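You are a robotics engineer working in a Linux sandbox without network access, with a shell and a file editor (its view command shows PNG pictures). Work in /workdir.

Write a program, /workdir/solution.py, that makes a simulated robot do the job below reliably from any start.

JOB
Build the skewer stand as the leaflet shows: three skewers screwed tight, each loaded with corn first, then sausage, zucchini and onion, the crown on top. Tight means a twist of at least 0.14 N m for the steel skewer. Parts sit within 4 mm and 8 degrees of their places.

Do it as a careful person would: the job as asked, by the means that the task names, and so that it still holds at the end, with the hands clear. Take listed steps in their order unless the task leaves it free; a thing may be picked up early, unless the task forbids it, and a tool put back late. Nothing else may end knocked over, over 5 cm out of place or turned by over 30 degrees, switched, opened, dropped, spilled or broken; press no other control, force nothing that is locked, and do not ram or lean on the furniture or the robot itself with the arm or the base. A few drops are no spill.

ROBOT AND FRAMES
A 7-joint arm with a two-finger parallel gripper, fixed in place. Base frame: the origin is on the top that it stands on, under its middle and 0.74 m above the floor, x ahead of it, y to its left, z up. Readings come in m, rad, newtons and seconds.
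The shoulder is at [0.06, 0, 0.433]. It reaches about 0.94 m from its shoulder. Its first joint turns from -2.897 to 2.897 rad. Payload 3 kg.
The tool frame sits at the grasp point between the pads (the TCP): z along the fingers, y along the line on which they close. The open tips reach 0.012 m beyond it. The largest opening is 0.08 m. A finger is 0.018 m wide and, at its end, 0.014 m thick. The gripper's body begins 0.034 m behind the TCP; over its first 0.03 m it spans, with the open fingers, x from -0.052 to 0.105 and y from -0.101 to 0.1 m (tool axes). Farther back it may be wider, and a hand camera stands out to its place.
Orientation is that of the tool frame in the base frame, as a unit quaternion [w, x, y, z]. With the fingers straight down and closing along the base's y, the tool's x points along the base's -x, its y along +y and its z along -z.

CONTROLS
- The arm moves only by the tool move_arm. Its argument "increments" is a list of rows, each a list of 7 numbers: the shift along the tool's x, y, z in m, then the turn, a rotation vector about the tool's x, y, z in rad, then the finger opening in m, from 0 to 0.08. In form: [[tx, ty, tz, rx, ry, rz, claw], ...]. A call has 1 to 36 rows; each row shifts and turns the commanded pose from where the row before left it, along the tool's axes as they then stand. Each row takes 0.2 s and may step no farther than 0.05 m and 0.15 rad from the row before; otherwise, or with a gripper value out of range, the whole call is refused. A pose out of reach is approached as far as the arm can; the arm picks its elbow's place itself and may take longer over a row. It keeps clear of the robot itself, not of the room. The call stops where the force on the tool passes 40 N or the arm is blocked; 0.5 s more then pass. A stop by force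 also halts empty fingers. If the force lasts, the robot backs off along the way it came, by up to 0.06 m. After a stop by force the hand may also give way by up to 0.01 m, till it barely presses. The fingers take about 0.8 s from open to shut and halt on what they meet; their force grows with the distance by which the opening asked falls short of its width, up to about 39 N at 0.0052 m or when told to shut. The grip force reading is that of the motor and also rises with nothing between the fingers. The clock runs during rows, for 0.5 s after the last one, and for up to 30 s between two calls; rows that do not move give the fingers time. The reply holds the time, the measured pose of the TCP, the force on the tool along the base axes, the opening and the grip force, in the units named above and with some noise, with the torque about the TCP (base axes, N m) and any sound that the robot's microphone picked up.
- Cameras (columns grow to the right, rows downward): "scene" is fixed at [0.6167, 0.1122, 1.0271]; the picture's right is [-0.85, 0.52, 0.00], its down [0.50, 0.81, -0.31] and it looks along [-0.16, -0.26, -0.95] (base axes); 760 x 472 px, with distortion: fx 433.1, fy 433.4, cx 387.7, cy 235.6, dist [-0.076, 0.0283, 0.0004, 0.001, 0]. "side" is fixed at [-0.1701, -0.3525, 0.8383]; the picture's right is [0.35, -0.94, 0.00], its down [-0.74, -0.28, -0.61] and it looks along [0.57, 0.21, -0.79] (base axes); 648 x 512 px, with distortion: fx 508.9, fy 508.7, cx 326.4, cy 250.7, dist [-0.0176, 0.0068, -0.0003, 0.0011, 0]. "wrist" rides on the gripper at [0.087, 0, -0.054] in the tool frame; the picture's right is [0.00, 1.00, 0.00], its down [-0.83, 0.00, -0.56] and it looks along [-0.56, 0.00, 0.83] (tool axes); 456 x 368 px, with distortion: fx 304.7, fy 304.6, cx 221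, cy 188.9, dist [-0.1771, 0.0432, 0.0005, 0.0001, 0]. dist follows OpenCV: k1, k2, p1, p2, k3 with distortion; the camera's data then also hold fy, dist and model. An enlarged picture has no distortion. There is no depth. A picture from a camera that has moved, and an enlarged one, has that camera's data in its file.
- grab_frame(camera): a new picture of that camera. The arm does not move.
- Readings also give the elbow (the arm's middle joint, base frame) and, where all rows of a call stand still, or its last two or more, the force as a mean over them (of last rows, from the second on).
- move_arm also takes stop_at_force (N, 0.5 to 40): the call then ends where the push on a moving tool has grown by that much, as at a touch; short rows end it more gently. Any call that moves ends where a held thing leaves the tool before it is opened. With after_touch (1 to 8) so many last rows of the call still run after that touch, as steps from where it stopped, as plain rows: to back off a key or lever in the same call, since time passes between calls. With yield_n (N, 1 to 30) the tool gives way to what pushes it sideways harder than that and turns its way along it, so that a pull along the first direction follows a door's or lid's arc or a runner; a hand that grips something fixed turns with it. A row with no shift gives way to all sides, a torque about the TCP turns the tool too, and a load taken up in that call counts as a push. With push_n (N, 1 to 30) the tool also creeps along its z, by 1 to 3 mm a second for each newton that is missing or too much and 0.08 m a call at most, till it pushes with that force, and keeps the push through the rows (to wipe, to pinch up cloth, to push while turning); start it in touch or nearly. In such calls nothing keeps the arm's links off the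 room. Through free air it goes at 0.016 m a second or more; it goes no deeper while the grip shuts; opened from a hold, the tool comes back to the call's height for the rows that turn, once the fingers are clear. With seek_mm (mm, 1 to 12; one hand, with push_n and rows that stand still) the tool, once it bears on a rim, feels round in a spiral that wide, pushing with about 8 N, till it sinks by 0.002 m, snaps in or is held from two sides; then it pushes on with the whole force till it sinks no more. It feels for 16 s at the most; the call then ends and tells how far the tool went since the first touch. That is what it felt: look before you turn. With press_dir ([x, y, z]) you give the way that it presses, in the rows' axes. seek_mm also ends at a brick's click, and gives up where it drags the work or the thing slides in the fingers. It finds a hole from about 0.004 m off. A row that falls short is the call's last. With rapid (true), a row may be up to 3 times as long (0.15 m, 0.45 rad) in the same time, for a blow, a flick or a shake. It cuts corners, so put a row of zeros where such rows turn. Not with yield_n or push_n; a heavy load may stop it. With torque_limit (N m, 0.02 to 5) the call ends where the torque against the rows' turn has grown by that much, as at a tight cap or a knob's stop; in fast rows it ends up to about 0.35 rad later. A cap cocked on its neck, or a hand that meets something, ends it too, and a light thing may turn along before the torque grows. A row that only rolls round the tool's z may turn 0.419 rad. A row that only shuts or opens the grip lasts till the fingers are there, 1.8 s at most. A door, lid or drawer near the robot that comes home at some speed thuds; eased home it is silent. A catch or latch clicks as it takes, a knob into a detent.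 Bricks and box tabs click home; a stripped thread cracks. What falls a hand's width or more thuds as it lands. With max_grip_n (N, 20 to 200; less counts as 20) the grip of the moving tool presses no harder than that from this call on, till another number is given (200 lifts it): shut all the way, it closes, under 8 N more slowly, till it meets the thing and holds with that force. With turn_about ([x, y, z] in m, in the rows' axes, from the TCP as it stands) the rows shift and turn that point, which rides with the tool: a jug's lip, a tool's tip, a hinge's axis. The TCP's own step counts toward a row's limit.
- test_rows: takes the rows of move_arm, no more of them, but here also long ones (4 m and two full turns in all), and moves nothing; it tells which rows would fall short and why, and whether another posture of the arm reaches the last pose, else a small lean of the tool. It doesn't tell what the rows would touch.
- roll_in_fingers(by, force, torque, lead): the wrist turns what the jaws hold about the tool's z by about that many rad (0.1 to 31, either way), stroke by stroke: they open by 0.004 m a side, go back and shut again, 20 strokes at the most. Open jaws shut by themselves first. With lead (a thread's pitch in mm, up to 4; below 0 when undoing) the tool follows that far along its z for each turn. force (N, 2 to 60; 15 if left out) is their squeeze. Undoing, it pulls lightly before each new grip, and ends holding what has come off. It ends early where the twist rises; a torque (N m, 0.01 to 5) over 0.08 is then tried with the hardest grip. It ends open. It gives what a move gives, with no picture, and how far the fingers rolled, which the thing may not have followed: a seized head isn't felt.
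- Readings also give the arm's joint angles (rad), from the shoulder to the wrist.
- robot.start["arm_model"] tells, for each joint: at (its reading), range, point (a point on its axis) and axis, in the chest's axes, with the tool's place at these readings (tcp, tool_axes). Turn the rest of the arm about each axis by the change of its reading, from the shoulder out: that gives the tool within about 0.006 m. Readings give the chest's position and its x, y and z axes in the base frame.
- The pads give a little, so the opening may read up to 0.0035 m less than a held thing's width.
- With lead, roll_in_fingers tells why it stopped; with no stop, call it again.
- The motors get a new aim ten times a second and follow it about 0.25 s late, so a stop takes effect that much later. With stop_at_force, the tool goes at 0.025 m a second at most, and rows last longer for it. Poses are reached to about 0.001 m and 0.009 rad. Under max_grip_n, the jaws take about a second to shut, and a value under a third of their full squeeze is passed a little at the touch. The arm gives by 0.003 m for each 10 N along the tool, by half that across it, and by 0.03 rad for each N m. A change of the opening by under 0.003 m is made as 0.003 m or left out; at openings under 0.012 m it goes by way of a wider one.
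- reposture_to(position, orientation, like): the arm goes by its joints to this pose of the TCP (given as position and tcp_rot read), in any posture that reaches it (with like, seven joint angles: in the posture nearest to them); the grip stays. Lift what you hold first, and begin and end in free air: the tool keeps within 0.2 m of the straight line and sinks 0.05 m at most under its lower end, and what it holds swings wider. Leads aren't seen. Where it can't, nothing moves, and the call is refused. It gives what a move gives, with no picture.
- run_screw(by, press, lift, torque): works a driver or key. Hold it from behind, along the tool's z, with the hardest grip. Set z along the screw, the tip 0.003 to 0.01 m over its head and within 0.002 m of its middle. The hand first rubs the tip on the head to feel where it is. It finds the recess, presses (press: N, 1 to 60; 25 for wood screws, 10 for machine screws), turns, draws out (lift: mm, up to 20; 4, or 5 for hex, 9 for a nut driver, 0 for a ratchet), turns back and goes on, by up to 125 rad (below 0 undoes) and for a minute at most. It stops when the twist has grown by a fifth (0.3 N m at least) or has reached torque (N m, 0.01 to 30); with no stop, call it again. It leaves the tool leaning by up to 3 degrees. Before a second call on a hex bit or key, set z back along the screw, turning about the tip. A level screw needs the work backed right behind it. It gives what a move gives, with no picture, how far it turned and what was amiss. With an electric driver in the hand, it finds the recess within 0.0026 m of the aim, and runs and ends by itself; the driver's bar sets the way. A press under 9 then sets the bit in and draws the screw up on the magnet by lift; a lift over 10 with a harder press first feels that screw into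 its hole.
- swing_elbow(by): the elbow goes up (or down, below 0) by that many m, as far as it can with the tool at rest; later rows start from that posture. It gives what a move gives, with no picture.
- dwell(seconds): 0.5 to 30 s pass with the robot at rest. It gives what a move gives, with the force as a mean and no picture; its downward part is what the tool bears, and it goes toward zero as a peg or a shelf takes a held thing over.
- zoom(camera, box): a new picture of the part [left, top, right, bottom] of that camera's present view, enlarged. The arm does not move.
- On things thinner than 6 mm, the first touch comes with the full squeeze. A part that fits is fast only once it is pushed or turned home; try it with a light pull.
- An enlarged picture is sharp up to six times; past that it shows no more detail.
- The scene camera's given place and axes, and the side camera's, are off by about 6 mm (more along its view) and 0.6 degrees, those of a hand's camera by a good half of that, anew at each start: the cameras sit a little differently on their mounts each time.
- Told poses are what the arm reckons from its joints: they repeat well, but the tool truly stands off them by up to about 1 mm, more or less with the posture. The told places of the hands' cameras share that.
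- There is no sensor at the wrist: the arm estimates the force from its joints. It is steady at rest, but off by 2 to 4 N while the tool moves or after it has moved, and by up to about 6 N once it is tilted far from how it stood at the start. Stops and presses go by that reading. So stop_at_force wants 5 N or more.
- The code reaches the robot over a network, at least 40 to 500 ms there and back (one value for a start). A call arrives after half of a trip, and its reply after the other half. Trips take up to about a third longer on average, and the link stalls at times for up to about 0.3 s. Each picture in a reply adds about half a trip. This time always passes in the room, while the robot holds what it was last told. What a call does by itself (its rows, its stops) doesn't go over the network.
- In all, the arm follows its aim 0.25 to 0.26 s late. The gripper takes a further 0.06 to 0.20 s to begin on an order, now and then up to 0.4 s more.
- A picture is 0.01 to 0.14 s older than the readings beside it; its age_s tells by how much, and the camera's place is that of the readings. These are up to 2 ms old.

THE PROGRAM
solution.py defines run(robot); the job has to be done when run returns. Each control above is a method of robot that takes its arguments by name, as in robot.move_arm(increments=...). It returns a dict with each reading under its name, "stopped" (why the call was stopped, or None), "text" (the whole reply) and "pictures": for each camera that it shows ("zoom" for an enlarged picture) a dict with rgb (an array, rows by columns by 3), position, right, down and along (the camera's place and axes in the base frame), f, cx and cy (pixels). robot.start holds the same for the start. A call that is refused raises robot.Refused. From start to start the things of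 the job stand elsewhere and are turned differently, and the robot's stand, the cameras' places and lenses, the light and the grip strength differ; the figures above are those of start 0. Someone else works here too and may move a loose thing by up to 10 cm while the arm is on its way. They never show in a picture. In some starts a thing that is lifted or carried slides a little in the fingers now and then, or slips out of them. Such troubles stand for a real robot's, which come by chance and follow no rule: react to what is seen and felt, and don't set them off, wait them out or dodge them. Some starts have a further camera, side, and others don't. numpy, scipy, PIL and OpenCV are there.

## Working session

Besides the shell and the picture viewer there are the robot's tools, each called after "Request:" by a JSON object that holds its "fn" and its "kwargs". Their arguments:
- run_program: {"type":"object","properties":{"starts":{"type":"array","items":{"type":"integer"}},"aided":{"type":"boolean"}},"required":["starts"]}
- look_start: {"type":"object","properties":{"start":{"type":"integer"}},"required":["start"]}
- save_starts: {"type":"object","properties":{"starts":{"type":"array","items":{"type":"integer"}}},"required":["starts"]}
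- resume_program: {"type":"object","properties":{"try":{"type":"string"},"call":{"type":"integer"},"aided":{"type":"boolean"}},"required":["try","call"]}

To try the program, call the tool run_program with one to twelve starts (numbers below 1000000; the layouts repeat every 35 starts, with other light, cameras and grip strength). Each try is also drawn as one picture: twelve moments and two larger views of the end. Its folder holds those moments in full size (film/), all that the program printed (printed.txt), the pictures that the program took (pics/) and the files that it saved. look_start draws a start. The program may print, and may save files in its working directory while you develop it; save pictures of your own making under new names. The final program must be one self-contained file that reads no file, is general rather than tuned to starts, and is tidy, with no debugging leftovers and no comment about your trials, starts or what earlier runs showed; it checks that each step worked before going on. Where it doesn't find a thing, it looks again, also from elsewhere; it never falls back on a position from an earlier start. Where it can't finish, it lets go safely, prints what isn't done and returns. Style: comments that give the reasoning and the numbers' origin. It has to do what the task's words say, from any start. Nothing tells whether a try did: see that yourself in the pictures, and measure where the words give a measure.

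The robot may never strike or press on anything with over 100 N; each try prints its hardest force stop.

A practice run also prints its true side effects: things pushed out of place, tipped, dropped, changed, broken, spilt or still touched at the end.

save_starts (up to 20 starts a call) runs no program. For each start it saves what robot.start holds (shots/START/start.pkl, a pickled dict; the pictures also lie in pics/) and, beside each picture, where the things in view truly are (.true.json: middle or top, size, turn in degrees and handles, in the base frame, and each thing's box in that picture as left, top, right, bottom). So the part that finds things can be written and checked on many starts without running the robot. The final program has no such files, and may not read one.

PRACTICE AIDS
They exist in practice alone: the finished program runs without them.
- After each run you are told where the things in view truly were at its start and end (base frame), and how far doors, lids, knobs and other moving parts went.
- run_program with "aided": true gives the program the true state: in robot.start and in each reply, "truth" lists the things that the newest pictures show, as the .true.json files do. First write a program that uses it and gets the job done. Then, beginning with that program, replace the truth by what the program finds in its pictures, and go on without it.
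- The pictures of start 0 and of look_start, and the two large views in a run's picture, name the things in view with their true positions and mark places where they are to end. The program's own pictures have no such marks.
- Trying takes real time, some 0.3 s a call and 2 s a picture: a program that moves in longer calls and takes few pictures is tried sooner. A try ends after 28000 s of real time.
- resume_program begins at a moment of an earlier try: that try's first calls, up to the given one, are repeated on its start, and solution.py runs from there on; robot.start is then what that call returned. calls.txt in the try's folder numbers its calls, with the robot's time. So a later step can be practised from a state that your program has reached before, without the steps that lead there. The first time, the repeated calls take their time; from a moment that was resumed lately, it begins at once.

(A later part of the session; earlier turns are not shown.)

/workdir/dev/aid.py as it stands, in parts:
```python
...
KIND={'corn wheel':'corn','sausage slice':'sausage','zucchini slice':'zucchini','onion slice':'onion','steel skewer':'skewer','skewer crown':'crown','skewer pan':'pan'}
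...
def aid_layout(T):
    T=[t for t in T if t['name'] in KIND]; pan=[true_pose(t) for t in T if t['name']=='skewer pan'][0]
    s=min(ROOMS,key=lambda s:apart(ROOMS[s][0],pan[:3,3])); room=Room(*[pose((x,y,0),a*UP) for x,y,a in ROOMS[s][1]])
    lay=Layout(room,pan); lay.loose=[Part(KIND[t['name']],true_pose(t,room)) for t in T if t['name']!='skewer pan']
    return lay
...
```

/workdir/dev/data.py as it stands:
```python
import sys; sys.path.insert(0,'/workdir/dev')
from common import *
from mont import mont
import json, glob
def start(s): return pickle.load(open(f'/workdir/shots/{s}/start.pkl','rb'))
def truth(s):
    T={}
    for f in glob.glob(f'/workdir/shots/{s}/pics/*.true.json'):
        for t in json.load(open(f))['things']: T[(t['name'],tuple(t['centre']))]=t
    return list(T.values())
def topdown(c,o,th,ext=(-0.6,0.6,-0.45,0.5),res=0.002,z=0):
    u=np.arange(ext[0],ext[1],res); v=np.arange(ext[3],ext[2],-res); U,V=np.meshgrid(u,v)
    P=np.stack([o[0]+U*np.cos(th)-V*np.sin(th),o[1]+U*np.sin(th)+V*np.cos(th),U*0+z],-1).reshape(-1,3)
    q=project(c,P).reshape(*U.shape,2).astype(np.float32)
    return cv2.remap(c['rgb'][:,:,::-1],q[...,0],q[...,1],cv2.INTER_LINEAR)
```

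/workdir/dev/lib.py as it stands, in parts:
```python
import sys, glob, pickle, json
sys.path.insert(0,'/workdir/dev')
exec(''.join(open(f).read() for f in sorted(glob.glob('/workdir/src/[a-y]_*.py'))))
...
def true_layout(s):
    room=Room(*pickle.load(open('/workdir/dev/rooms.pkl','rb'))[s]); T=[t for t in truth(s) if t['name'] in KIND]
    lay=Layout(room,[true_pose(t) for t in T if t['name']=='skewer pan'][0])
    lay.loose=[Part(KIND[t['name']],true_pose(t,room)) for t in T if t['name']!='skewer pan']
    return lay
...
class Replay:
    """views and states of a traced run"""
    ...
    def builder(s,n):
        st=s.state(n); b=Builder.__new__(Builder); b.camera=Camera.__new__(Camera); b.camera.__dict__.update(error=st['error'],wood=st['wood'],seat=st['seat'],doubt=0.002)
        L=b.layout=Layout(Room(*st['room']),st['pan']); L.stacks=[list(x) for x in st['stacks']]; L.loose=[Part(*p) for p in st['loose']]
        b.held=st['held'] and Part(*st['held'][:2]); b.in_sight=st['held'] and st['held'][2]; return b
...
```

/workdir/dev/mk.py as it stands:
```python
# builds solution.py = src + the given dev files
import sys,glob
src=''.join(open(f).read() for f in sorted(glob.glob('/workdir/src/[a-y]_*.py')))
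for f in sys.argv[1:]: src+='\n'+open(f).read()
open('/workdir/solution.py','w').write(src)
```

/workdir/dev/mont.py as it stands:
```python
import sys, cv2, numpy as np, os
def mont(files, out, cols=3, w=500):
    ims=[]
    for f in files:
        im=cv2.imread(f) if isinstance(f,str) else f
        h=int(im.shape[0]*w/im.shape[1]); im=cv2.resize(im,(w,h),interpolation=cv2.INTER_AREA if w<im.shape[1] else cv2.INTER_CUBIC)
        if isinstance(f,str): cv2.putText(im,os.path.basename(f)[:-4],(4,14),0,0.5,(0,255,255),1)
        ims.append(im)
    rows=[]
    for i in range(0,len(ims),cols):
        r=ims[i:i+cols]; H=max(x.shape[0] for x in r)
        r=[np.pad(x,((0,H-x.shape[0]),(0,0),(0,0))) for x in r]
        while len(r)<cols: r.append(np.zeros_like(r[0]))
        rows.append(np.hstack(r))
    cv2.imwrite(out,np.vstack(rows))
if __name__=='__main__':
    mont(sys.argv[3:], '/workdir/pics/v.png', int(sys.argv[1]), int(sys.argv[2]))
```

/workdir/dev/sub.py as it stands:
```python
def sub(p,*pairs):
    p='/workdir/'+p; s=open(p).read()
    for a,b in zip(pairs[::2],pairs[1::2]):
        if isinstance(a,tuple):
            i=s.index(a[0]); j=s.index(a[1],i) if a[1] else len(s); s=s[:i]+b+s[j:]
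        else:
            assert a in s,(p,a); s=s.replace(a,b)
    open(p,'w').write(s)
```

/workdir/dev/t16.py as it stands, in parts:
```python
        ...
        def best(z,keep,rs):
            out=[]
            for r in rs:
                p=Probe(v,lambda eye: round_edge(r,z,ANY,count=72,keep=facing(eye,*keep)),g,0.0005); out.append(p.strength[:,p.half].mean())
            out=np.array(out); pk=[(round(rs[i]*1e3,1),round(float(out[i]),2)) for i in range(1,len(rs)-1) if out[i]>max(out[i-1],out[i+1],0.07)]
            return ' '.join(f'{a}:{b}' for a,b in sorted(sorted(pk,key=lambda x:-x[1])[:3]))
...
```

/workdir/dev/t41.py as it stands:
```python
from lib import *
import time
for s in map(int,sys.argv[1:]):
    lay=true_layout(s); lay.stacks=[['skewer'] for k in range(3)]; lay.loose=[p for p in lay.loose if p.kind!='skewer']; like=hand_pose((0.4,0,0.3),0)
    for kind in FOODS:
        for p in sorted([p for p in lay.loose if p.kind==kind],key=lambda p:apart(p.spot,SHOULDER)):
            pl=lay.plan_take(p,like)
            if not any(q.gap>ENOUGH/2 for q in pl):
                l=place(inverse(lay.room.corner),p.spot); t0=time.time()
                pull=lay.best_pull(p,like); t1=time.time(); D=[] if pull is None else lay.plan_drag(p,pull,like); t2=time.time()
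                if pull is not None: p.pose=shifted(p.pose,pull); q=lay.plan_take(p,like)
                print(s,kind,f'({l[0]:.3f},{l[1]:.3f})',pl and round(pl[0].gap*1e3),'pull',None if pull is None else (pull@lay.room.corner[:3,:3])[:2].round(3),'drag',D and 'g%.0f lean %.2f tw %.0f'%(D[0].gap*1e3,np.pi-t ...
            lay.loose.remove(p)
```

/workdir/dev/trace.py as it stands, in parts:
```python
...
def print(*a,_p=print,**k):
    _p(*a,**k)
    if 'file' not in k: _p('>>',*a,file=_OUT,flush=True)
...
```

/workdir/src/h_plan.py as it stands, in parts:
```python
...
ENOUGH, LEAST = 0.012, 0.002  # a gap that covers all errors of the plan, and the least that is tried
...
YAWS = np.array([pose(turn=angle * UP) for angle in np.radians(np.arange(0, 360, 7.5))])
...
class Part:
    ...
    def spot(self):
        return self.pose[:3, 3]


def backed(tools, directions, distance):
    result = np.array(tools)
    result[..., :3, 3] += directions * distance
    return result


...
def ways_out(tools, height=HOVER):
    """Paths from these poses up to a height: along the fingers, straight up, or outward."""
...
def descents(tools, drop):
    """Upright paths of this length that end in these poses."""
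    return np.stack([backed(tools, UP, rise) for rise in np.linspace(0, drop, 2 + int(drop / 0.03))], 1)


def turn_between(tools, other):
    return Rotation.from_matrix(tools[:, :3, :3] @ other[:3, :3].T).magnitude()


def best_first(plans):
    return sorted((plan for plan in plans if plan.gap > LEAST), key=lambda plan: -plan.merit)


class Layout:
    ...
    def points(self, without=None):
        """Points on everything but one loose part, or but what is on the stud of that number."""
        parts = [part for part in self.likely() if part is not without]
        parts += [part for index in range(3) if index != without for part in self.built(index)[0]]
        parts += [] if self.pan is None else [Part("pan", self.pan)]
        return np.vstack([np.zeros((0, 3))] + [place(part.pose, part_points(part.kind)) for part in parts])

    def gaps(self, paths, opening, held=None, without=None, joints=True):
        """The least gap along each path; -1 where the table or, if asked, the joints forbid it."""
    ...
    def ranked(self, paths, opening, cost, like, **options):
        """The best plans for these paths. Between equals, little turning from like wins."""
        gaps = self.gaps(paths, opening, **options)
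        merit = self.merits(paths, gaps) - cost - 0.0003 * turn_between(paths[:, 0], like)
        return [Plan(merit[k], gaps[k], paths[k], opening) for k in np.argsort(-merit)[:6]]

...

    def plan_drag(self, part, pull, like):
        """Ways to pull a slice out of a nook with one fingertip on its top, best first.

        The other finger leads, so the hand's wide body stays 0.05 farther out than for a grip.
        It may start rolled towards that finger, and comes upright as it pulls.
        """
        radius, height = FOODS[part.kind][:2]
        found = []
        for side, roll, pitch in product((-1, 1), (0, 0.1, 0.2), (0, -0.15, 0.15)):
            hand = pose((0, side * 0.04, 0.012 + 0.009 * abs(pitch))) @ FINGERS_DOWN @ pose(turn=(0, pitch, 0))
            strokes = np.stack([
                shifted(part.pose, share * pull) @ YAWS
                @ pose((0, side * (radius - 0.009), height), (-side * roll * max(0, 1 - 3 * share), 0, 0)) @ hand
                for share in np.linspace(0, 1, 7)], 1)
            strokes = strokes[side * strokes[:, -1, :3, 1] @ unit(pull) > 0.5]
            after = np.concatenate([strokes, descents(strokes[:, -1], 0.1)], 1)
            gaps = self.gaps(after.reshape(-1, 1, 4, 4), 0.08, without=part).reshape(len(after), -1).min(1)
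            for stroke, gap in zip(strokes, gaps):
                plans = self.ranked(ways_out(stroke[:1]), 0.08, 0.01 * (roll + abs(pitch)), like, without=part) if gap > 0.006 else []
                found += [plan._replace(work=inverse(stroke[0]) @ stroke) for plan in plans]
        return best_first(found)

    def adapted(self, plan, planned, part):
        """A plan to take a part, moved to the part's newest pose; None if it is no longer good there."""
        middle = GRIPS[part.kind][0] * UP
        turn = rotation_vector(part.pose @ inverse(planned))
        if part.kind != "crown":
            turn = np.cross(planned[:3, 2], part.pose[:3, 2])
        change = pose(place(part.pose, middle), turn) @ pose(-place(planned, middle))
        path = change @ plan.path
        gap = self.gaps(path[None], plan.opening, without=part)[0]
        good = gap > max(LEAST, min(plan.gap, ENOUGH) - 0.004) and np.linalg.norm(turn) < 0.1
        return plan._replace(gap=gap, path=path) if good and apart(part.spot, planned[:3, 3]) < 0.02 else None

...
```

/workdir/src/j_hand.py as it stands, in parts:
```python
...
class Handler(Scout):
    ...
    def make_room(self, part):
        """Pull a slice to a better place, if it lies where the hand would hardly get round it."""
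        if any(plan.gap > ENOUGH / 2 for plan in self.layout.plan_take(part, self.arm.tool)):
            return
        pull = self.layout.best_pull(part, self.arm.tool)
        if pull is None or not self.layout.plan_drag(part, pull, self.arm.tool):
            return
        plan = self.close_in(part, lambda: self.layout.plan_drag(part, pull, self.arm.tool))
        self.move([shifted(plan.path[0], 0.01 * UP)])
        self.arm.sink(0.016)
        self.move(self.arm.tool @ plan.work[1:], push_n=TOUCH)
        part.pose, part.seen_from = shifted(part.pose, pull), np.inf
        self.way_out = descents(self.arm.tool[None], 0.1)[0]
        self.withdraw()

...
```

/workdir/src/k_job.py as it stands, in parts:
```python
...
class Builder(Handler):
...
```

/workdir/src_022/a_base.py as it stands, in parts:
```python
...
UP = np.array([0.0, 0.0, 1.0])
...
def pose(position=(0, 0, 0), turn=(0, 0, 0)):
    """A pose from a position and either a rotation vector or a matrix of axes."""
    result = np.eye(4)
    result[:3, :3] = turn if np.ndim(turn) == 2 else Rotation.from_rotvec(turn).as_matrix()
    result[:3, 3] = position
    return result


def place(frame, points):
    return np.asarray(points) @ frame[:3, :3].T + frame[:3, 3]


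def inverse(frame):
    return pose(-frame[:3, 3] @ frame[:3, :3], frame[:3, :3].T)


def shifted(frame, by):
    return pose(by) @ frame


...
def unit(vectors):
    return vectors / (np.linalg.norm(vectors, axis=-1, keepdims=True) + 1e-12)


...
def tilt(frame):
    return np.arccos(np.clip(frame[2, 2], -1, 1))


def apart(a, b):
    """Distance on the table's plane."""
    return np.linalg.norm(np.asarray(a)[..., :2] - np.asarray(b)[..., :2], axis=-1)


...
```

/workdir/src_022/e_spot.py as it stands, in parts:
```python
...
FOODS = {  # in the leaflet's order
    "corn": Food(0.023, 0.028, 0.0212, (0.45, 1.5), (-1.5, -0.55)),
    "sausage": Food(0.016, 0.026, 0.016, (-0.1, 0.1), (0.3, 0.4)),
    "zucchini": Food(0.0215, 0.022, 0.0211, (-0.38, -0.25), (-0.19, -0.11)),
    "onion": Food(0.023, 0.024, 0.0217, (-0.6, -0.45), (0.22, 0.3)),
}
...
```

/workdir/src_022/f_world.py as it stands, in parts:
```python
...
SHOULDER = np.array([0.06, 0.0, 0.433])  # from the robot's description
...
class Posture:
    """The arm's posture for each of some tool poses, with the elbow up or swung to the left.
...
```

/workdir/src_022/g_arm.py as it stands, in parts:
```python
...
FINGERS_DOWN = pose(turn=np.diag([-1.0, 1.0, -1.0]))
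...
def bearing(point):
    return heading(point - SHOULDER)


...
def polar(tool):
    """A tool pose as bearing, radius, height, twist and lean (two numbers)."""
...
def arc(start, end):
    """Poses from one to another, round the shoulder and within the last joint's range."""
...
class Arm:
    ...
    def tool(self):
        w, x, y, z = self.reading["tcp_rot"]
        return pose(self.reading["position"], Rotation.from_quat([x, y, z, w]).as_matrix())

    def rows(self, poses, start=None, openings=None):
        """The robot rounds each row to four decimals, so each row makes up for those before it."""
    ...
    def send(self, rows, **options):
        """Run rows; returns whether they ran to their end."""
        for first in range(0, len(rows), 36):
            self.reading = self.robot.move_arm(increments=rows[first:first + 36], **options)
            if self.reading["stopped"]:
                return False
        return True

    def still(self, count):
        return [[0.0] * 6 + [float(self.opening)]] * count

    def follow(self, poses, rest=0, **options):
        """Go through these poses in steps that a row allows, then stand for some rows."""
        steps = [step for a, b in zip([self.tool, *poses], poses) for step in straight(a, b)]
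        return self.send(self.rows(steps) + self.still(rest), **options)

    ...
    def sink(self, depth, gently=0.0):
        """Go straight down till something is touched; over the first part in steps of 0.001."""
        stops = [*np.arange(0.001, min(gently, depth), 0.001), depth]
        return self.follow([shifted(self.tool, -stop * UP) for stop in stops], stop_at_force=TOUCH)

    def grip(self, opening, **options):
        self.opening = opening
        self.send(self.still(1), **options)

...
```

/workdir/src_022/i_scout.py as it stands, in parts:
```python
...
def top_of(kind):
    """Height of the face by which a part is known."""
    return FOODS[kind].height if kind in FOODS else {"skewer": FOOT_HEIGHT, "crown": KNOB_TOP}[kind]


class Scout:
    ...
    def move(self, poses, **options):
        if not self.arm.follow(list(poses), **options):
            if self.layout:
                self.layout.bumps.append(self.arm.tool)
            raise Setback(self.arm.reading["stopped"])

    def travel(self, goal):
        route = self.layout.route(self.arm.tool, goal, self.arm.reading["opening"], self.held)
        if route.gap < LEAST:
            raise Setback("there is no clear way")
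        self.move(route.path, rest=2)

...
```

View /workdir/runs/023_start26/film.png

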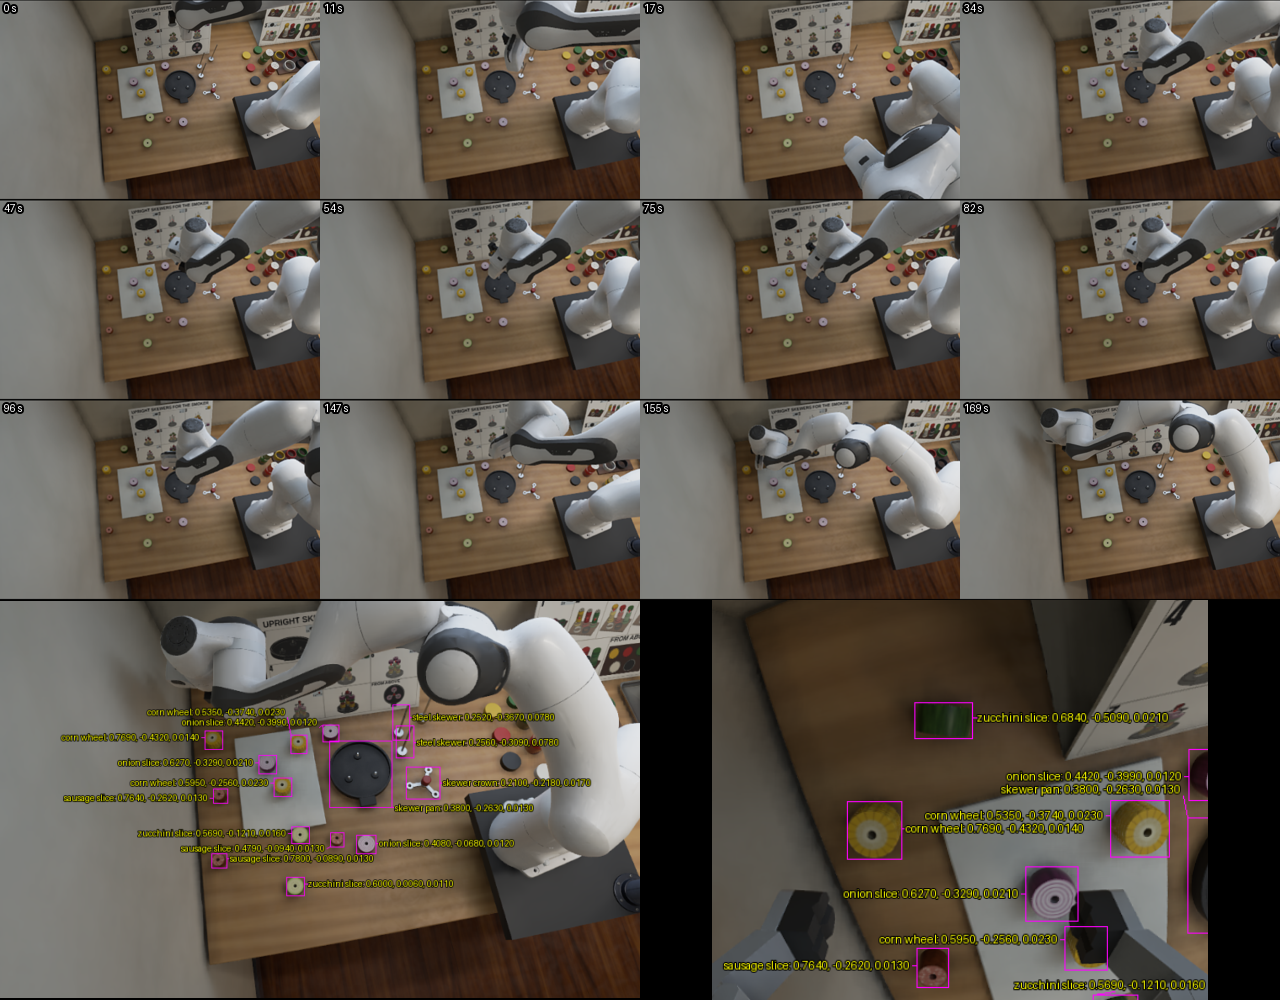

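```bash
cd /workdir; cat > dev/e18.py <<'EOF'
def _build(self):
    a=self.arm; L=self.layout=aid_layout(self.robot.start['truth'])
    def true(p):
        T=self.robot.grab_frame(camera='scene')['truth']; t=min([t for t in T if KIND.get(t['name'])==p.kind],key=lambda t:apart(t['centre'],p.spot)); return t
    for kind in FOODS:
        p=min([p for p in L.loose if p.kind==kind and p.spot[2]<0.003 and tilt(p.pose)<0.01 and apart(p.spot,SHOULDER)>0.38],key=lambda p:-cKDTree(L.points(p)).query(p.spot)[0]); radius,height=FOODS[kind][:2]
        sign=1
        for d,roll,push in ((0.007,0,6),(0,0.1,6),(0.007,-0.1,6),(0.007,0.2,6),(0.007,0,12),(0.007,0.1,None),(0.012,0,6)):
            t=true(p)
            if t['tilt']>20: break
            p.pose=pose((*t['centre'][:2],0)); side=sign; sign=-sign
            yaw=pose(turn=bearing(p.spot)*UP)
            touch=p.pose@yaw@pose((0,side*d,height),(-side*roll,0,0))@pose((0,side*0.04,0.012))@FINGERS_DOWN
            pull=yaw[:3,1]*side*0.02
            self.move(arc(a.tool,shifted(touch,0.1*UP)) if a.tool[2,3]>0.15 else [shifted(touch,0.04*UP)]); self.move([shifted(touch,0.008*UP)]); a.sink(0.016); z0=a.tool[2,3]
            if push:
                a.send(a.still(3)+a.rows([shifted(a.tool,pull*k/8) for k in range(1,9)]),push_n=push)
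            else: a.follow([shifted(a.tool,pull*k/8-0.0015*UP) for k in range(9)])
            z1,F=a.tool[2,3],a.reading['wrist_force']
            self.move([shifted(a.tool,0.04*UP)]); t2=true(p)
            print(kind,d,roll,push,'touch %.1f then %.1f'%((z0-touch[2,3])*1e3,(z1-touch[2,3])*1e3),F,'moved',((np.array(t2['centre'])-t['centre'])@yaw[:3,:3]*side*1e3).round(0),t2['tilt'])
        self.move([shifted(a.tool,0.2*UP)])
Builder.build=_build
EOF
python3 dev/mk.py dev/trace.py dev/aid.py dev/e18.py
```

```text
(no output)
```

Request:
{"fn": "run_program", "kwargs": {"starts": [26], "aided": true}}

```text
start 26: the program ran to its end; ended at 64 s after 52 calls; force stops 1, the hardest at 40 N; side effects: none; picture: runs/024_start26/film.png
truly, at the start (base frame, m): skewer pan middle [0.38, -0.263, 0.013], turned 180.0 degrees; corn wheel middle [0.769, -0.432, 0.014], turned -160.0 degrees; sausage slice middle [0.764, -0.262, 0.013], turned -98.0 degrees; zucchini slice middle [0.569, -0.121, 0.016], turned -44.0 degrees; onion slice middle [0.442, -0.399, 0.012], turned -91.0 degrees; corn wheel middle [0.595, -0.256, 0.023], turned 51.0 degrees; sausage slice middle [0.479, -0.094, 0.013], turned 79.0 degrees; zucchini slice middle [0.658, -0.552, 0.011], turned -70.0 degrees; onion slice middle [0.627, -0.329, 0.021], turned 163.0 degrees; corn wheel middle [0.535, -0.374, 0.023], turned -70.0 degrees; sausage slice middle [0.78, -0.089, 0.013], turned 149.0 degrees; zucchini slice middle [0.6, 0.006, 0.011], turned 89.0 degrees; onion slice middle [0.408, -0.068, 0.012], turned 106.0 degrees; skewer crown middle [0.21, -0.218, 0.017], turned 150.0 degrees; steel skewer middle [0.256, -0.309, 0.078], turned -178.0 degrees; steel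 skewer middle [0.252, -0.367, 0.078], turned 169.0 degrees
truly, at the end (base frame, m): skewer pan middle [0.38, -0.263, 0.013], turned 180.0 degrees; corn wheel middle [0.769, -0.432, 0.014], turned -160.0 degrees; sausage slice middle [0.764, -0.262, 0.013], turned -98.0 degrees; zucchini slice middle [0.569, -0.121, 0.016], turned -44.0 degrees; onion slice middle [0.442, -0.399, 0.012], turned -91.0 degrees; corn wheel middle [0.595, -0.256, 0.023], turned 51.0 degrees; sausage slice middle [0.479, -0.094, 0.013], turned 79.0 degrees; zucchini slice middle [0.658, -0.552, 0.011], turned -70.0 degrees; onion slice middle [0.627, -0.329, 0.021], turned 163.0 degrees; corn wheel middle [0.535, -0.374, 0.023], turned -70.0 degrees; sausage slice middle [0.78, -0.089, 0.013], turned 149.0 degrees; zucchini slice middle [0.6, 0.006, 0.011], turned 89.0 degrees; onion slice middle [0.408, -0.068, 0.012], turned 106.0 degrees; skewer crown middle [0.21, -0.218, 0.017], turned 150.0 degrees; steel skewer middle [0.256, -0.309, 0.078], turned -178.0 degrees; steel skewer middle [0.252, -0.367, 0.078], turned 169.0 degrees
corn 0.007 0 6 touch 98.7 then 91.3 [-1.3, -1.5, 0.5] moved [0. 0. 0.] 0
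corn 0 0.1 6 touch 111.3 then 101.8 [-1.3, 0.6, 0.1] moved [-0. -0. -0.] 0
corn 0.007 -0.1 6 touch 103.6 then 97.0 [-1.6, -2.7, 1.4] moved [0. 0. 0.] 0
corn 0.007 0.2 6 touch 119.3 then 110.9 [-1.2, -1.7, 0.9] moved [-0. -0. -0.] 0
corn 0.007 0 12 touch 116.4 then 109.7 [-1.2, -2.2, 0.5] moved [0. 0. 0.] 0
corn 0.007 0.1 None touch 129.2 then 127.5 [-0.7, -1.3, 0.0] moved [-0. -0. -0.] 0
corn 0.012 0 6 touch 130.7 then 117.4 [-0.6, -3.7, 0.5] moved [0. 0. 0.] 0
Stopped: stopped in row 6: the force on the tool passed its limit at 40 N (the readings are from after the stop); the commanded pose is now the measured one
```

```bash
cd /workdir; cat > dev/e18.py <<'EOF'
def _build(self):
    a=self.arm; L=self.layout=aid_layout(self.robot.start['truth'])
    def true(p):
        T=self.robot.grab_frame(camera='scene')['truth']; t=min([t for t in T if KIND.get(t['name'])==p.kind],key=lambda t:apart(t['centre'],p.spot)); return t
    for kind in FOODS:
        p=min([p for p in L.loose if p.kind==kind and p.spot[2]<0.003 and tilt(p.pose)<0.01 and 0.33<apart(p.spot,SHOULDER)<0.66],key=lambda p:-cKDTree(L.points(p)).query(p.spot)[0]); radius,height=FOODS[kind][:2]
        home=p.spot.copy()
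        for d,roll,push in TESTS:
            t=true(p)
            if t['tilt']>20: break
            p.pose=pose((*t['centre'][:2],0)); best=None
            for side in (-1,1):
                T=p.pose@YAWS@pose((0,side*d,height),(-side*roll,0,0))@pose((0,side*0.04,0.012))@FINGERS_DOWN
                pulls=YAWS[:,:3,1]*side*0.02
                g=np.minimum(L.gaps(T[:,None],0.08,without=p),L.gaps(backed(T,pulls,1)[:,None],0.08,without=p))
                m=np.minimum(g,0.012)-0.1*apart(p.spot+pulls,home)-0.001*turn_between(T,a.tool); k=m.argmax()
                if best is None or m[k]>best[0]: best=(m[k],T[k],pulls[k],g[k])
            _,touch,pull,g=best
            self.travel(shifted(touch,0.06*UP)); self.move([shifted(touch,0.008*UP)]); a.sink(0.016); z0=a.tool[2,3]
            if push:
                a.send(a.still(3)+a.rows([shifted(a.tool,pull*k/8) for k in range(1,9)]),push_n=push)
            else: a.follow([shifted(a.tool,pull*k/8-0.0015*UP) for k in range(9)])
            z1,F=a.tool[2,3],a.reading['wrist_force']
            self.move([shifted(a.tool,0.04*UP)]); t2=true(p); m=np.array(t2['centre'])-t['centre']
            print(kind,d,roll,push,'g%.0f touch %.1f then %.1f'%(g*1e3,(z0-touch[2,3])*1e3,(z1-touch[2,3])*1e3),F,'moved %.0f of %.0f'%(m@unit(pull)*1e3,np.linalg.norm(m)*1e3),t2['tilt'])
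TESTS=((0.007,0,6),(0,0.1,6),(0.007,-0.1,6),(0.007,0.2,6),(0.007,0,12),(0.007,0.1,None),(0.012,0,6))
Builder.build=_build
EOF
python3 dev/mk.py dev/trace.py dev/aid.py dev/e18.py
```

```text
(no output)
```

Request:
{"fn": "run_program", "kwargs": {"starts": [0], "aided": true}}

```text
start 0: the program ran to its end; ended at 253 s after 196 calls; force stops 7, the hardest at 40 N; side effects: none; picture: runs/025_start0/film.png
truly, at the start (base frame, m): skewer pan middle [0.311, -0.214, 0.013], turned -178.0 degrees; corn wheel middle [0.707, -0.281, 0.014], turned -23.0 degrees; sausage slice middle [0.471, -0.276, 0.022], turned 126.0 degrees; zucchini slice middle [0.465, -0.035, 0.011], turned 60.0 degrees; onion slice middle [0.632, -0.387, 0.019], turned -56.0 degrees; corn wheel middle [0.524, 0.043, 0.014], turned 74.0 degrees; sausage slice middle [0.675, -0.047, 0.013], turned -151.0 degrees; zucchini slice middle [0.236, -0.06, 0.011], turned 119.0 degrees; onion slice middle [0.615, -0.163, 0.021], turned 67.0 degrees; corn wheel middle [0.481, -0.198, 0.023], turned 106.0 degrees; sausage slice middle [0.385, -0.068, 0.013], turned 84.0 degrees; zucchini slice middle [0.325, -0.352, 0.011], turned 179.0 degrees; onion slice middle [0.573, -0.042, 0.012], turned -84.0 degrees; skewer crown middle [0.102, -0.22, 0.017], turned 171.0 degrees; steel skewer middle [0.259, -0.351, 0.078], turned -152.0 degrees; steel skewer middle [0.13, -0.308, 0.078], turned -179.0 degrees
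truly, at the end (base frame, m): skewer pan middle [0.311, -0.214, 0.013], turned -178.0 degrees; corn wheel middle [0.707, -0.281, 0.014], turned -23.0 degrees; sausage slice middle [0.471, -0.276, 0.022], turned 126.0 degrees; zucchini slice middle [0.466, -0.032, 0.011], turned 59.0 degrees; onion slice middle [0.632, -0.387, 0.019], turned -56.0 degrees; corn wheel middle [0.527, 0.06, 0.014], turned 75.0 degrees; sausage slice middle [0.676, -0.06, 0.013], turned -153.0 degrees; zucchini slice middle [0.236, -0.06, 0.011], turned 119.0 degrees; onion slice middle [0.615, -0.163, 0.021], turned 67.0 degrees; corn wheel middle [0.481, -0.198, 0.023], turned 106.0 degrees; sausage slice middle [0.385, -0.068, 0.013], turned 84.0 degrees; zucchini slice middle [0.325, -0.352, 0.011], turned 179.0 degrees; onion slice middle [0.571, -0.059, 0.012], turned -85.0 degrees; skewer crown middle [0.102, -0.22, 0.017], turned 171.0 degrees; steel skewer middle [0.259, -0.351, 0.078], turned -152.0 degrees; steel skewer middle [0.13, -0.308, 0.078], turned -179.0 degrees
corn 0.007 0 6 g18 touch 0.2 then -0.1 [1.0, 2.6, 7.8] moved 10 of 10 0
corn 0 0.1 6 g30 touch 0.3 then 0.6 [-1.2, -2.7, 9.0] moved 2 of 2 0
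corn 0.007 -0.1 6 g30 touch 1.5 then 1.5 [1.6, -2.3, 5.4] moved 19 of 19 0
corn 0.007 0.2 6 g16 touch 0.4 then -0.1 [0.7, 0.0, 6.9] moved 3 of 3 0
corn 0.007 0 12 g16 touch 0.0 then -0.5 [2.0, 3.4, 11.7] moved 15 of 15 0
corn 0.007 0.1 None g30 touch 0.1 then -0.1 [1.3, -1.7, 5.1] moved 6 of 6 0
corn 0.012 0 6 g30 touch 0.6 then -0.1 [0.8, -3.0, 6.6] moved 18 of 18 0
sausage 0.007 0 6 g28 touch 0.0 then -0.7 [1.2, 2.2, 5.3] moved 14 of 14 0
sausage 0 0.1 6 g30 touch 0.1 then -0.7 [-1.1, -1.3, 6.3] moved 8 of 8 0
sausage 0.007 -0.1 6 g30 touch 1.3 then 0.4 [1.8, -2.1, 6.3] moved 19 of 19 0
sausage 0.007 0.2 6 g24 touch -0.1 then -1.6 [-0.3, -0.4, 4.7] moved 6 of 6 0
sausage 0.007 0 12 g29 touch 0.1 then -1.3 [-0.2, 4.2, 11.7] moved 17 of 17 0
sausage 0.007 0.1 None g30 touch -0.3 then -0.2 [0.1, -1.0, 4.2] moved 11 of 11 0
sausage 0.012 0 6 g29 touch -0.2 then -0.7 [1.0, 3.3, 5.1] moved 14 of 14 0
zucchini 0.007 0 6 g30 touch 0.1 then -0.3 [0.0, -0.7, 5.3] moved 14 of 14 0
zucchini 0 0.1 6 g17 touch -0.0 then -0.0 [0.1, 3.3, 7.8] moved 3 of 3 0
zucchini 0.007 -0.1 6 g28 touch 1.2 then 1.0 [-0.7, 2.5, 3.8] moved 16 of 16 0
zucchini 0.007 0.2 6 g29 touch -0.9 then -1.0 [0.6, 0.1, 4.8] moved 6 of 6 0
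zucchini 0.007 0 12 g17 touch -0.1 then -1.2 [0.5, 5.3, 12.7] moved 18 of 18 0
zucchini 0.007 0.1 None g19 touch 0.4 then -0.3 [-0.8, -0.9, 4.2] moved 7 of 7 0
zucchini 0.012 0 6 g19 touch -0.5 then -0.6 [0.7, -2.5, 4.0] moved 13 of 13 0
onion 0.007 0 6 g26 touch 0.5 then -0.7 [-0.4, 2.5, 6.8] moved 13 of 13 0
onion 0 0.1 6 g24 touch 0.3 then -0.3 [-1.4, -3.3, 8.3] moved 3 of 3 0
onion 0.007 -0.1 6 g24 touch 1.4 then 0.9 [-0.8, -1.2, 5.1] moved 18 of 18 0
onion 0.007 0.2 6 g27 touch -0.3 then -0.6 [1.3, -0.6, 5.6] moved 5 of 5 0
onion 0.007 0 12 g27 touch 0.5 then -1.1 [2.4, 4.5, 11.5] moved 17 of 17 0
onion 0.007 0.1 None g25 touch 0.2 then -0.0 [-0.3, -1.3, 4.7] moved 6 of 6 0
onion 0.012 0 6 g26 touch 0.2 then -0.2 [-0.6, 2.4, 5.7] moved 19 of 19 0
```

```bash
cd /workdir; grep -v ">>" runs/025_start0/trace.txt | cut -c1-150 | awk '!/touch/' | head -20; grep -i "force\|stop" runs/025_start0/calls.txt | head -12 | cut -c1-200; head -5 runs/025_start0/calls.txt | cut -c1-200; cd dev; python3 - <<'EOF'
from lib import *
R=Replay('025_start0')
for c in R.calls:
    if c[9] and 'as much as was asked' not in c[9]: print(c[0],c[2],c[3],c[6],c[9])
print(R.calls[3][9])
EOF
```

```text
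4/5   ! stopped in row 1: the force on the tool passed its limit at 40 N (the readings are from after the stop) z 0.0402 F [1.1, -1.0, 2.6]
11/14   ! stopped in row 1: the force on the tool passed its limit at 40 N (the readings are from after the stop) z 0.0362 F [1.0, -0.9, 3.3]
123/160   ! stopped in row 1: the force on the tool passed its limit at 40 N (the readings are from after the stop) z 0.0249 F [-0.1, -0.2, 1.4]
137/178   ! stopped in row 1: the force on the tool passed its limit at 40 N (the readings are from after the stop) z 0.0303 F [-0.2, -0.3, 2.3]
144/186   ! stopped in row 1: the force on the tool passed its limit at 40 N (the readings are from after the stop) z 0.0335 F [-1.8, 1.0, 6.5]
179/231   ! stopped in row 1: the force on the tool passed its limit at 40 N (the readings are from after the stop) z 0.0365 F [0.2, 0.5, 1.2]
186/240   ! stopped in row 1: the force on the tool passed its limit at 40 N (the readings are from after the stop) z 0.0321 F [-0.4, 1.5, 1.2]
196/252 END real 275 cpu 4
1 0.1 s grab_frame
2 3.2 s move_arm
3 4.2 s move_arm
4 5.3 s move_arm
5 8.1 s move_arm
4 move_arm [0.5239, -0.0037, 0.0402] [1.1, -1.0, 2.6] stopped in row 1: the force on the tool passed its limit at 40 N (the readings are from after the stop); the commanded pose is now the measured one
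11 move_arm [0.525, 0.0735, 0.0362] [1.0, -0.9, 3.3] stopped in row 1: the force on the tool passed its limit at 40 N (the readings are from after the stop); the commanded pose is now the measured one
123 move_arm [0.4656, 0.0094, 0.0249] [-0.1, -0.2, 1.4] stopped in row 1: the force on the tool passed its limit at 40 N (the readings are from after the stop); the commanded pose is now the measured one
137 move_arm [0.4691, -0.0052, 0.0303] [-0.2, -0.3, 2.3] stopped in row 1: the force on the tool passed its limit at 40 N (the readings are from after the stop); the commanded pose is now the measured one
144 move_arm [0.4715, 0.0074, 0.0335] [-1.8, 1.0, 6.5] stopped in row 1: the force on the tool passed its limit at 40 N (the readings are from after the stop); the commanded pose is now the measured one
179 move_arm [0.5682, -0.0758, 0.0365] [0.2, 0.5, 1.2] stopped in row 1: the force on the tool passed its limit at 40 N (the readings are from after the stop); the commanded pose is now the measured one
186 move_arm [0.58, 0.0017, 0.0321] [-0.4, 1.5, 1.2] stopped in row 1: the force on the tool passed its limit at 40 N (the readings are from after the stop); the commanded pose is now the measured one
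stopped in row 1: the force on the tool passed its limit at 40 N (the readings are from after the stop); the commanded pose is now the measured one
```

```bash
cd /workdir; python3 - <<'EOF'
import sys; sys.path.insert(0,'/workdir/dev')
from sub import sub
sub('dev/e18.py','for d,roll,push in TESTS:','for d,roll,pitch,push in TESTS:',
"@pose((0,side*0.04,0.012))@FINGERS_DOWN","@pose(turn=(0,pitch,0))@pose((-0.009*np.sign(pitch),side*0.04,0.012))@FINGERS_DOWN",
"self.move([shifted(touch,0.008*UP)]); a.sink(0.016)","self.move([shifted(touch,0.005*UP)]); a.sink(0.012,0.012)",
"*side*0.02","*side*0.025","print(kind,d,roll,push","print(kind,d,roll,pitch,push",
("TESTS=(","Builder"),"TESTS=((0,0.15,0.15,6),(0,0.2,0.3,6),(0,0.15,-0.3,6),(0,0.1,0.3,6),(0,0.2,0.3,12),(0.007,0.2,0,15),(0.007,0.1,0,15))\n")
EOF
python3 dev/mk.py dev/trace.py dev/aid.py dev/e18.py
```

```text
(no output)
```

Request:
{"fn": "run_program", "kwargs": {"starts": [0], "aided": true}}

```text
start 0: the program ran to its end; ended at 180 s after 120 calls; force stops 3, the hardest at 40 N; side effects: none; picture: runs/026_start0/film.png
truly, at the start (base frame, m): skewer pan middle [0.311, -0.214, 0.013], turned -178.0 degrees; corn wheel middle [0.707, -0.281, 0.014], turned -23.0 degrees; sausage slice middle [0.471, -0.276, 0.022], turned 126.0 degrees; zucchini slice middle [0.465, -0.035, 0.011], turned 60.0 degrees; onion slice middle [0.632, -0.387, 0.019], turned -56.0 degrees; corn wheel middle [0.524, 0.043, 0.014], turned 74.0 degrees; sausage slice middle [0.675, -0.047, 0.013], turned -151.0 degrees; zucchini slice middle [0.236, -0.06, 0.011], turned 119.0 degrees; onion slice middle [0.615, -0.163, 0.021], turned 67.0 degrees; corn wheel middle [0.481, -0.198, 0.023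], turned 106.0 degrees; sausage slice middle [0.385, -0.068, 0.013], turned 84.0 degrees; zucchini slice middle [0.325, -0.352, 0.011], turned 179.0 degrees; onion slice middle [0.573, -0.042, 0.012], turned -84.0 degrees; skewer crown middle [0.102, -0.22, 0.017], turned 171.0 degrees; steel skewer middle [0.259, -0.351, 0.078], turned -152.0 degrees; steel skewer middle [0.13, -0.308, 0.078], turned -179.0 degrees
truly, at the end (base frame, m): skewer pan middle [0.311, -0.214, 0.013], turned -178.0 degrees; corn wheel middle [0.707, -0.281, 0.014], turned -23.0 degrees; sausage slice middle [0.471, -0.276, 0.022], turned 126.0 degrees; zucchini slice middle [0.467, -0.026, 0.011], turned 60.0 degrees; onion slice middle [0.632, -0.387, 0.019], turned -56.0 degrees; corn wheel middle [0.523, 0.053, 0.014], turned 77.0 degrees; sausage slice middle [0.664, -0.035, 0.013], turned -148.0 degrees; zucchini slice middle [0.236, -0.06, 0.011], turned 119.0 degrees; onion slice middle [0.615, -0.163, 0.021], turned 67.0 degrees; corn wheel middle [0.481, -0.198, 0.023], turned 106.0 degrees; sausage slice middle [0.385, -0.068, 0.013], turned 84.0 degrees; zucchini slice middle [0.325, -0.352, 0.011], turned 179.0 degrees; onion slice middle [0.573, -0.042, 0.012], turned -84.0 degrees; skewer crown middle [0.102, -0.22, 0.017], turned 171.0 degrees; steel skewer middle [0.259, -0.351, 0.078], turned -152.0 degrees; steel skewer middle [0.13, -0.308, 0.078], turned -179.0 degrees
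corn 0 0.15 0.15 6 g20 touch -0.3 then -0.5 [1.0, 2.6, 6.6] moved 22 of 22 0
corn 0 0.2 0.3 6 g30 touch -0.7 then -1.2 [0.7, -3.7, 6.1] moved 22 of 22 0
corn 0 0.15 -0.3 6 g30 touch -0.4 then -1.3 [-0.5, -3.7, 8.1] moved 21 of 21 0
corn 0 0.1 0.3 6 g21 touch -0.3 then -0.7 [0.8, 2.7, 5.9] moved 23 of 23 0
corn 0 0.2 0.3 12 g30 touch -0.8 then -1.8 [0.5, -0.4, 13.6] moved 23 of 23 0
corn 0.007 0.2 0 15 g17 touch 0.4 then -0.5 [1.2, -0.5, 2.0] moved 7 of 7 0
corn 0.007 0.1 0 15 g17 touch 0.4 then -0.4 [1.7, -0.7, 0.8] moved 4 of 4 0
sausage 0 0.15 0.15 6 g20 touch -0.8 then -1.8 [0.3, 3.0, 6.9] moved 20 of 20 0
sausage 0 0.2 0.3 6 g23 touch -1.0 then -2.3 [3.1, -3.2, 6.8] moved 22 of 22 0
sausage 0 0.15 -0.3 6 g19 touch -1.1 then -2.1 [-1.8, 3.1, 8.6] moved 21 of 21 0
sausage 0 0.1 0.3 6 g12 touch -0.9 then -1.7 [2.3, -2.9, 6.9] moved 22 of 22 0
sausage 0 0.2 0.3 12 g17 touch -1.0 then -2.9 [0.7, 0.3, 14.7] moved 23 of 23 0
sausage 0.007 0.2 0 15 g18 touch -0.1 then -0.2 [-3.8, 5.0, 20.5] moved 7 of 7 0
sausage 0.007 0.1 0 15 g20 touch 0.2 then -1.5 [0.4, -0.4, 3.7] moved 5 of 5 0
zucchini 0 0.15 0.15 6 g30 touch -0.7 then -2.1 [-0.3, -3.3, 8.2] moved 21 of 21 0
zucchini 0 0.2 0.3 6 g21 touch -0.9 then -2.3 [1.8, 3.0, 8.2] moved 21 of 21 0
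zucchini 0 0.15 -0.3 6 g18 touch -0.6 then -2.1 [-3.4, -2.6, 6.4] moved 20 of 21 0
Stopped: there is no clear way
```

```bash
cd /workdir; grep -B1 -A1 "limit at" runs/026_start0/trace.txt | cut -c1-150; cat > /tmp/e.py <<'EOF'
import sys; sys.path.insert(0,'/workdir/dev')
from sub import sub
sub('src/h_plan.py',
('    def plan_drag(self','    def adapted(self'),
'''    def plan_drag(self, part, pull, like):
        """Ways to pull a slice out of a nook with the corner of one fingertip in its hole, best first.

        The other finger leads, so the hand's wide body stays 0.04 farther out than for a grip.
        Rolled by 0.1 the corner dips by over 0.001, and the leading finger clears the board.
        """
        found = []
        for side, roll, pitch in product((-1, 1), (0.1, 0.15, 0.2), (-0.3, -0.2, 0.2, 0.3, 0.45)):
            hand = pose(turn=(0, pitch, 0)) @ pose((-np.copysign(0.009, pitch), side * 0.04, 0.012)) @ FINGERS_DOWN
            strokes = np.stack([
                shifted(part.pose, share * pull) @ YAWS
                @ pose(top_of(part.kind) * UP, (-side * np.interp(share, (0, 1 / 3), (roll, 0.1)), 0, 0)) @ hand
                for share in np.linspace(0, 1, 7)], 1)
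            strokes = strokes[side * strokes[:, -1, :3, 1] @ unit(pull) > 0.5]
            after = np.concatenate([strokes, descents(strokes[:, -1], 0.1)], 1)
            gaps = self.gaps(after.reshape(-1, 1, 4, 4), 0.08, without=part).reshape(len(after), -1).min(1)
            for stroke, gap in zip(strokes[gaps > LEAST], gaps[gaps > LEAST]):
                cost = 0.008 * (roll + abs(pitch)) + max(ENOUGH - gap, 0)
                found += [plan._replace(work=inverse(stroke[0]) @ stroke)
                          for plan in self.ranked(ways_out(stroke[:1]), 0.08, cost, like, without=part)]
        return best_first(found)

''')
sub('src/j_hand.py','''        self.move([shifted(plan.path[0], 0.01 * UP)])
        self.arm.sink(0.016)
''','''        self.move([shifted(plan.path[0], 0.005 * UP)])
        self.arm.sink(0.009, gently=0.009)
''')
EOF
python3 /tmp/e.py; cd dev; export OMP_NUM_THREADS=1; (python3 t41.py 14 26 2 25 > /tmp/a.txt &  python3 t41.py 30 12 17 29  > /tmp/b.txt; wait); cat /tmp/a.txt /tmp/b.txt; cut -c200-500 ../runs/023_start14/trace.txt | head -1
```

```text
39/58   ! stopped in row 8: touch z 0.0322 F [0.5, -1.1, 2.2]
40/61   ! stopped in row 11: the force on the tool passed its limit at 40 N (the readings are from after the stop) z 0.0313 F [1.2, -0.5, 2.0]
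>> corn 0.007 0.2 0 15 g17 touch 0.4 then -0.5 [1.2, -0.5, 2.0] moved 7 of 7 0
46/68   ! stopped in row 8: touch z 0.0363 F [0.2, -0.8, 1.6]
47/70   ! stopped in row 9: the force on the tool passed its limit at 40 N (the readings are from after the stop) z 0.0355 F [1.7, -0.7, 0.8]
>> corn 0.007 0.1 0 15 g17 touch 0.4 then -0.4 [1.7, -0.7, 0.8] moved 4 of 4 0
--
95/140   ! stopped in row 10: touch z 0.0341 F [-0.1, -1.4, 3.3]
96/143   ! stopped in row 10: the force on the tool passed its limit at 40 N (the readings are from after the stop) z 0.0324 F [0.4, -0.4, 3.7]
>> sausage 0.007 0.1 0 15 g20 touch 0.2 then -1.5 [0.4, -0.4, 3.7] moved 5 of 5 0
14 onion (0.089,0.189) [] pull [ 0.087 -0.024] drag [] then 13 16+1s
26 zucchini (0.076,0.186) [] pull [ 0.084 -0.032] drag g9 lean 0.28 tw 198 then 12 18+1s
2 sausage (0.091,0.163) [] pull [ 0.057 -0.019] drag g13 lean 0.22 tw -6 then 22 49+2s
25 zucchini (0.103,0.181) [] pull [0.06  0.005] drag g15 lean 0.28 tw 9 then 14 28+1s
30 onion (0.106,0.190) [] pull [ 0.06  -0.004] drag g13 lean 0.28 tw 46 then 12 13+1s
12 onion (0.104,0.176) [] pull [ 0.06  -0.002] drag g13 lean 0.22 tw 22 then 12 24+1s
17 onion (0.102,0.165) 3 pull [0.06  0.001] drag g16 lean 0.22 tw 11 then 15 30+1s
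29 onion (0.072,0.175) [] pull [ 0.089 -0.011] drag g13 lean 0.25 tw 4 then 19 30+1s
, 1.0, 1.0, 0.1, 1.0, 0.0], 'onion': [1.0, 1.0, 0.9], 'crown': [1.0, 0.1, 0.1]}
```

```bash
cd /workdir/dev; cat > t42.py <<'EOF'
from lib import *
s=14; lay=true_layout(s); lay.stacks=[['skewer'] for k in range(3)]; lay.loose=[p for p in lay.loose if p.kind=='onion']
p=max(lay.loose,key=lambda p:apart(p.spot,SHOULDER)); lay.loose=[p]
print(place(inverse(lay.room.frames[0]),p.spot))
Y=np.array([pose(turn=a*UP) for a in np.radians(np.arange(0,360,2.5))])
for roll in (-0.1,0.1,0.15,0.2,0.23):
    out=[]
    for pitch in (-0.45,-0.3,-0.15,0.15,0.3,0.45,0.6,0.75):
        best=(-9,)
        for side in (-1,1):
            hand = pose(turn=(0, pitch, 0)) @ pose((-np.copysign(0.009, pitch), side * (0.04 if roll>0 else 0.054), 0.012)) @ FINGERS_DOWN
            T=p.pose@Y@pose(0.024*UP,(-side*roll,0,0))@hand
            g=lay.gaps(T[:,None],0.08,without=p); k=g.argmax()
            g2=lay.gaps(T[:,None],0.08,without=p,joints=False)
            if g[k]>best[0]: best=(g[k],g2.max(),np.degrees(polar(T[k])[3]),Posture(T[k:k+1]).span[0])
        out.append('%.2f: g%.0f(%.0f) t%.0f s%.3f'%(pitch,best[0]*1e3,best[1]*1e3,best[2],best[3]))
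    print(roll,' | '.join(out))
R=Replay('023_start14'); b=R.builder(88); L=true_layout(14)
for q in b.layout.loose:
    d=min([(apart(q.spot,t.spot),t.kind) for t in L.loose])
    if q.belief>0.3 and (d[0]>0.006 or d[1]!=q.kind or q.belief<1): print(q.kind,q.spot,q.belief,d)
print([(c[0],round(c[1]),c[2]) for c in R.calls if c[2]=='grab_frame'])
EOF
python3 t42.py
```

```text
[0.0913 0.1878 0.    ]
-0.1 -0.45: g-19(2) t-39 s0.715 | -0.30: g-19(-4) t31 s0.686 | -0.15: g-3(-3) t24 s0.708 | 0.15: g-4(1) t189 s0.715 | 0.30: g-18(-9) t186 s0.694 | 0.45: g-19(2) t141 s0.715 | 0.60: g-16(7) t141 s0.706 | 0.75: g-17(11) t131 s0.714
0.1 -0.45: g-20(-0) t-18 s0.705 | -0.30: g-20(-5) t-6 s0.709 | -0.15: g-2(-2) t18 s0.708 | 0.15: g2(3) t196 s0.710 | 0.30: g-12(-10) t196 s0.689 | 0.45: g-20(-3) t162 s0.705 | 0.60: g-21(5) t145 s0.715 | 0.75: g-21(4) t141 s0.714
0.15 -0.45: g-18(3) t-18 s0.708 | -0.30: g-16(-4) t-1 s0.705 | -0.15: g-0(-0) t18 s0.707 | 0.15: g4(4) t198 s0.707 | 0.30: g-11(-8) t196 s0.689 | 0.45: g-18(-3) t162 s0.708 | 0.60: g-20(4) t148 s0.716 | 0.75: g-21(4) t144 s0.715
0.2 -0.45: g-16(4) t-15 s0.708 | -0.30: g-12(-1) t2 s0.704 | -0.15: g2(2) t11 s0.714 | 0.15: g6(6) t196 s0.708 | 0.30: g-8(-6) t199 s0.686 | 0.45: g-16(-2) t165 s0.708 | 0.60: g-18(3) t152 s0.716 | 0.75: g-20(4) t148 s0.715
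0.23 -0.45: g-14(5) t-14 s0.710 | -0.30: g-10(-0) t5 s0.702 | -0.15: g4(4) t11 s0.714 | 0.15: g7(7) t196 s0.708 | 0.30: g-6(-3) t202 s0.683 | 0.45: g-14(-0) t166 s0.710 | 0.60: g-17(4) t155 s0.715 | 0.75: g-19(4) t151 s0.713
skewer [0.1548 0.4982 0.009 ] 1.0 (np.float64(0.03936357456664605), 'corn')
skewer [0.3691 0.0959 0.    ] 1.0 (np.float64(0.0706933716163085), 'skewer')
sausage [0.2526 0.721  0.0051] 0.4352595249882907 (np.float64(0.0035617625811833185), 'sausage')
onion [0.5542 0.6329 0.    ] 0.9108507581325733 (np.float64(0.0028194297254076493), 'onion')
zucchini [0.1746 0.5299 0.009 ] 1.0 (np.float64(0.0021458159921461765), 'corn')
[(4, 7, 'grab_frame'), (7, 11, 'grab_frame'), (10, 14, 'grab_frame'), (13, 18, 'grab_frame'), (16, 22, 'grab_frame'), (19, 26, 'grab_frame'), (22, 30, 'grab_frame'), (25, 41, 'grab_frame'), (29, 49, 'grab_frame'), (33, 56, 'grab_frame'), (37, 63, 'grab_frame'), (40, 75, 'grab_frame'), (42, 79, 'grab_frame'), (44, 88, 'grab_frame'), (47, 99, 'grab_frame'), (49, 106, 'grab_frame'), (51, 111, 'grab_frame'), (53, 116, 'grab_frame'), (56, 128, 'grab_frame'), (58, 137, 'grab_frame'), (60, 140, 'grab_frame'), (62, 148, 'grab_frame'), (64, 156, 'grab_frame'), (66, 164, 'grab_frame'), (68, 172, 'grab_frame'), (70, 177, 'grab_frame'), (72, 185, 'grab_frame'), (75, 192, 'grab_frame'), (79, 200, 'grab_frame'), (83, 208, 'grab_frame'), (87, 216, 'grab_frame')]
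```

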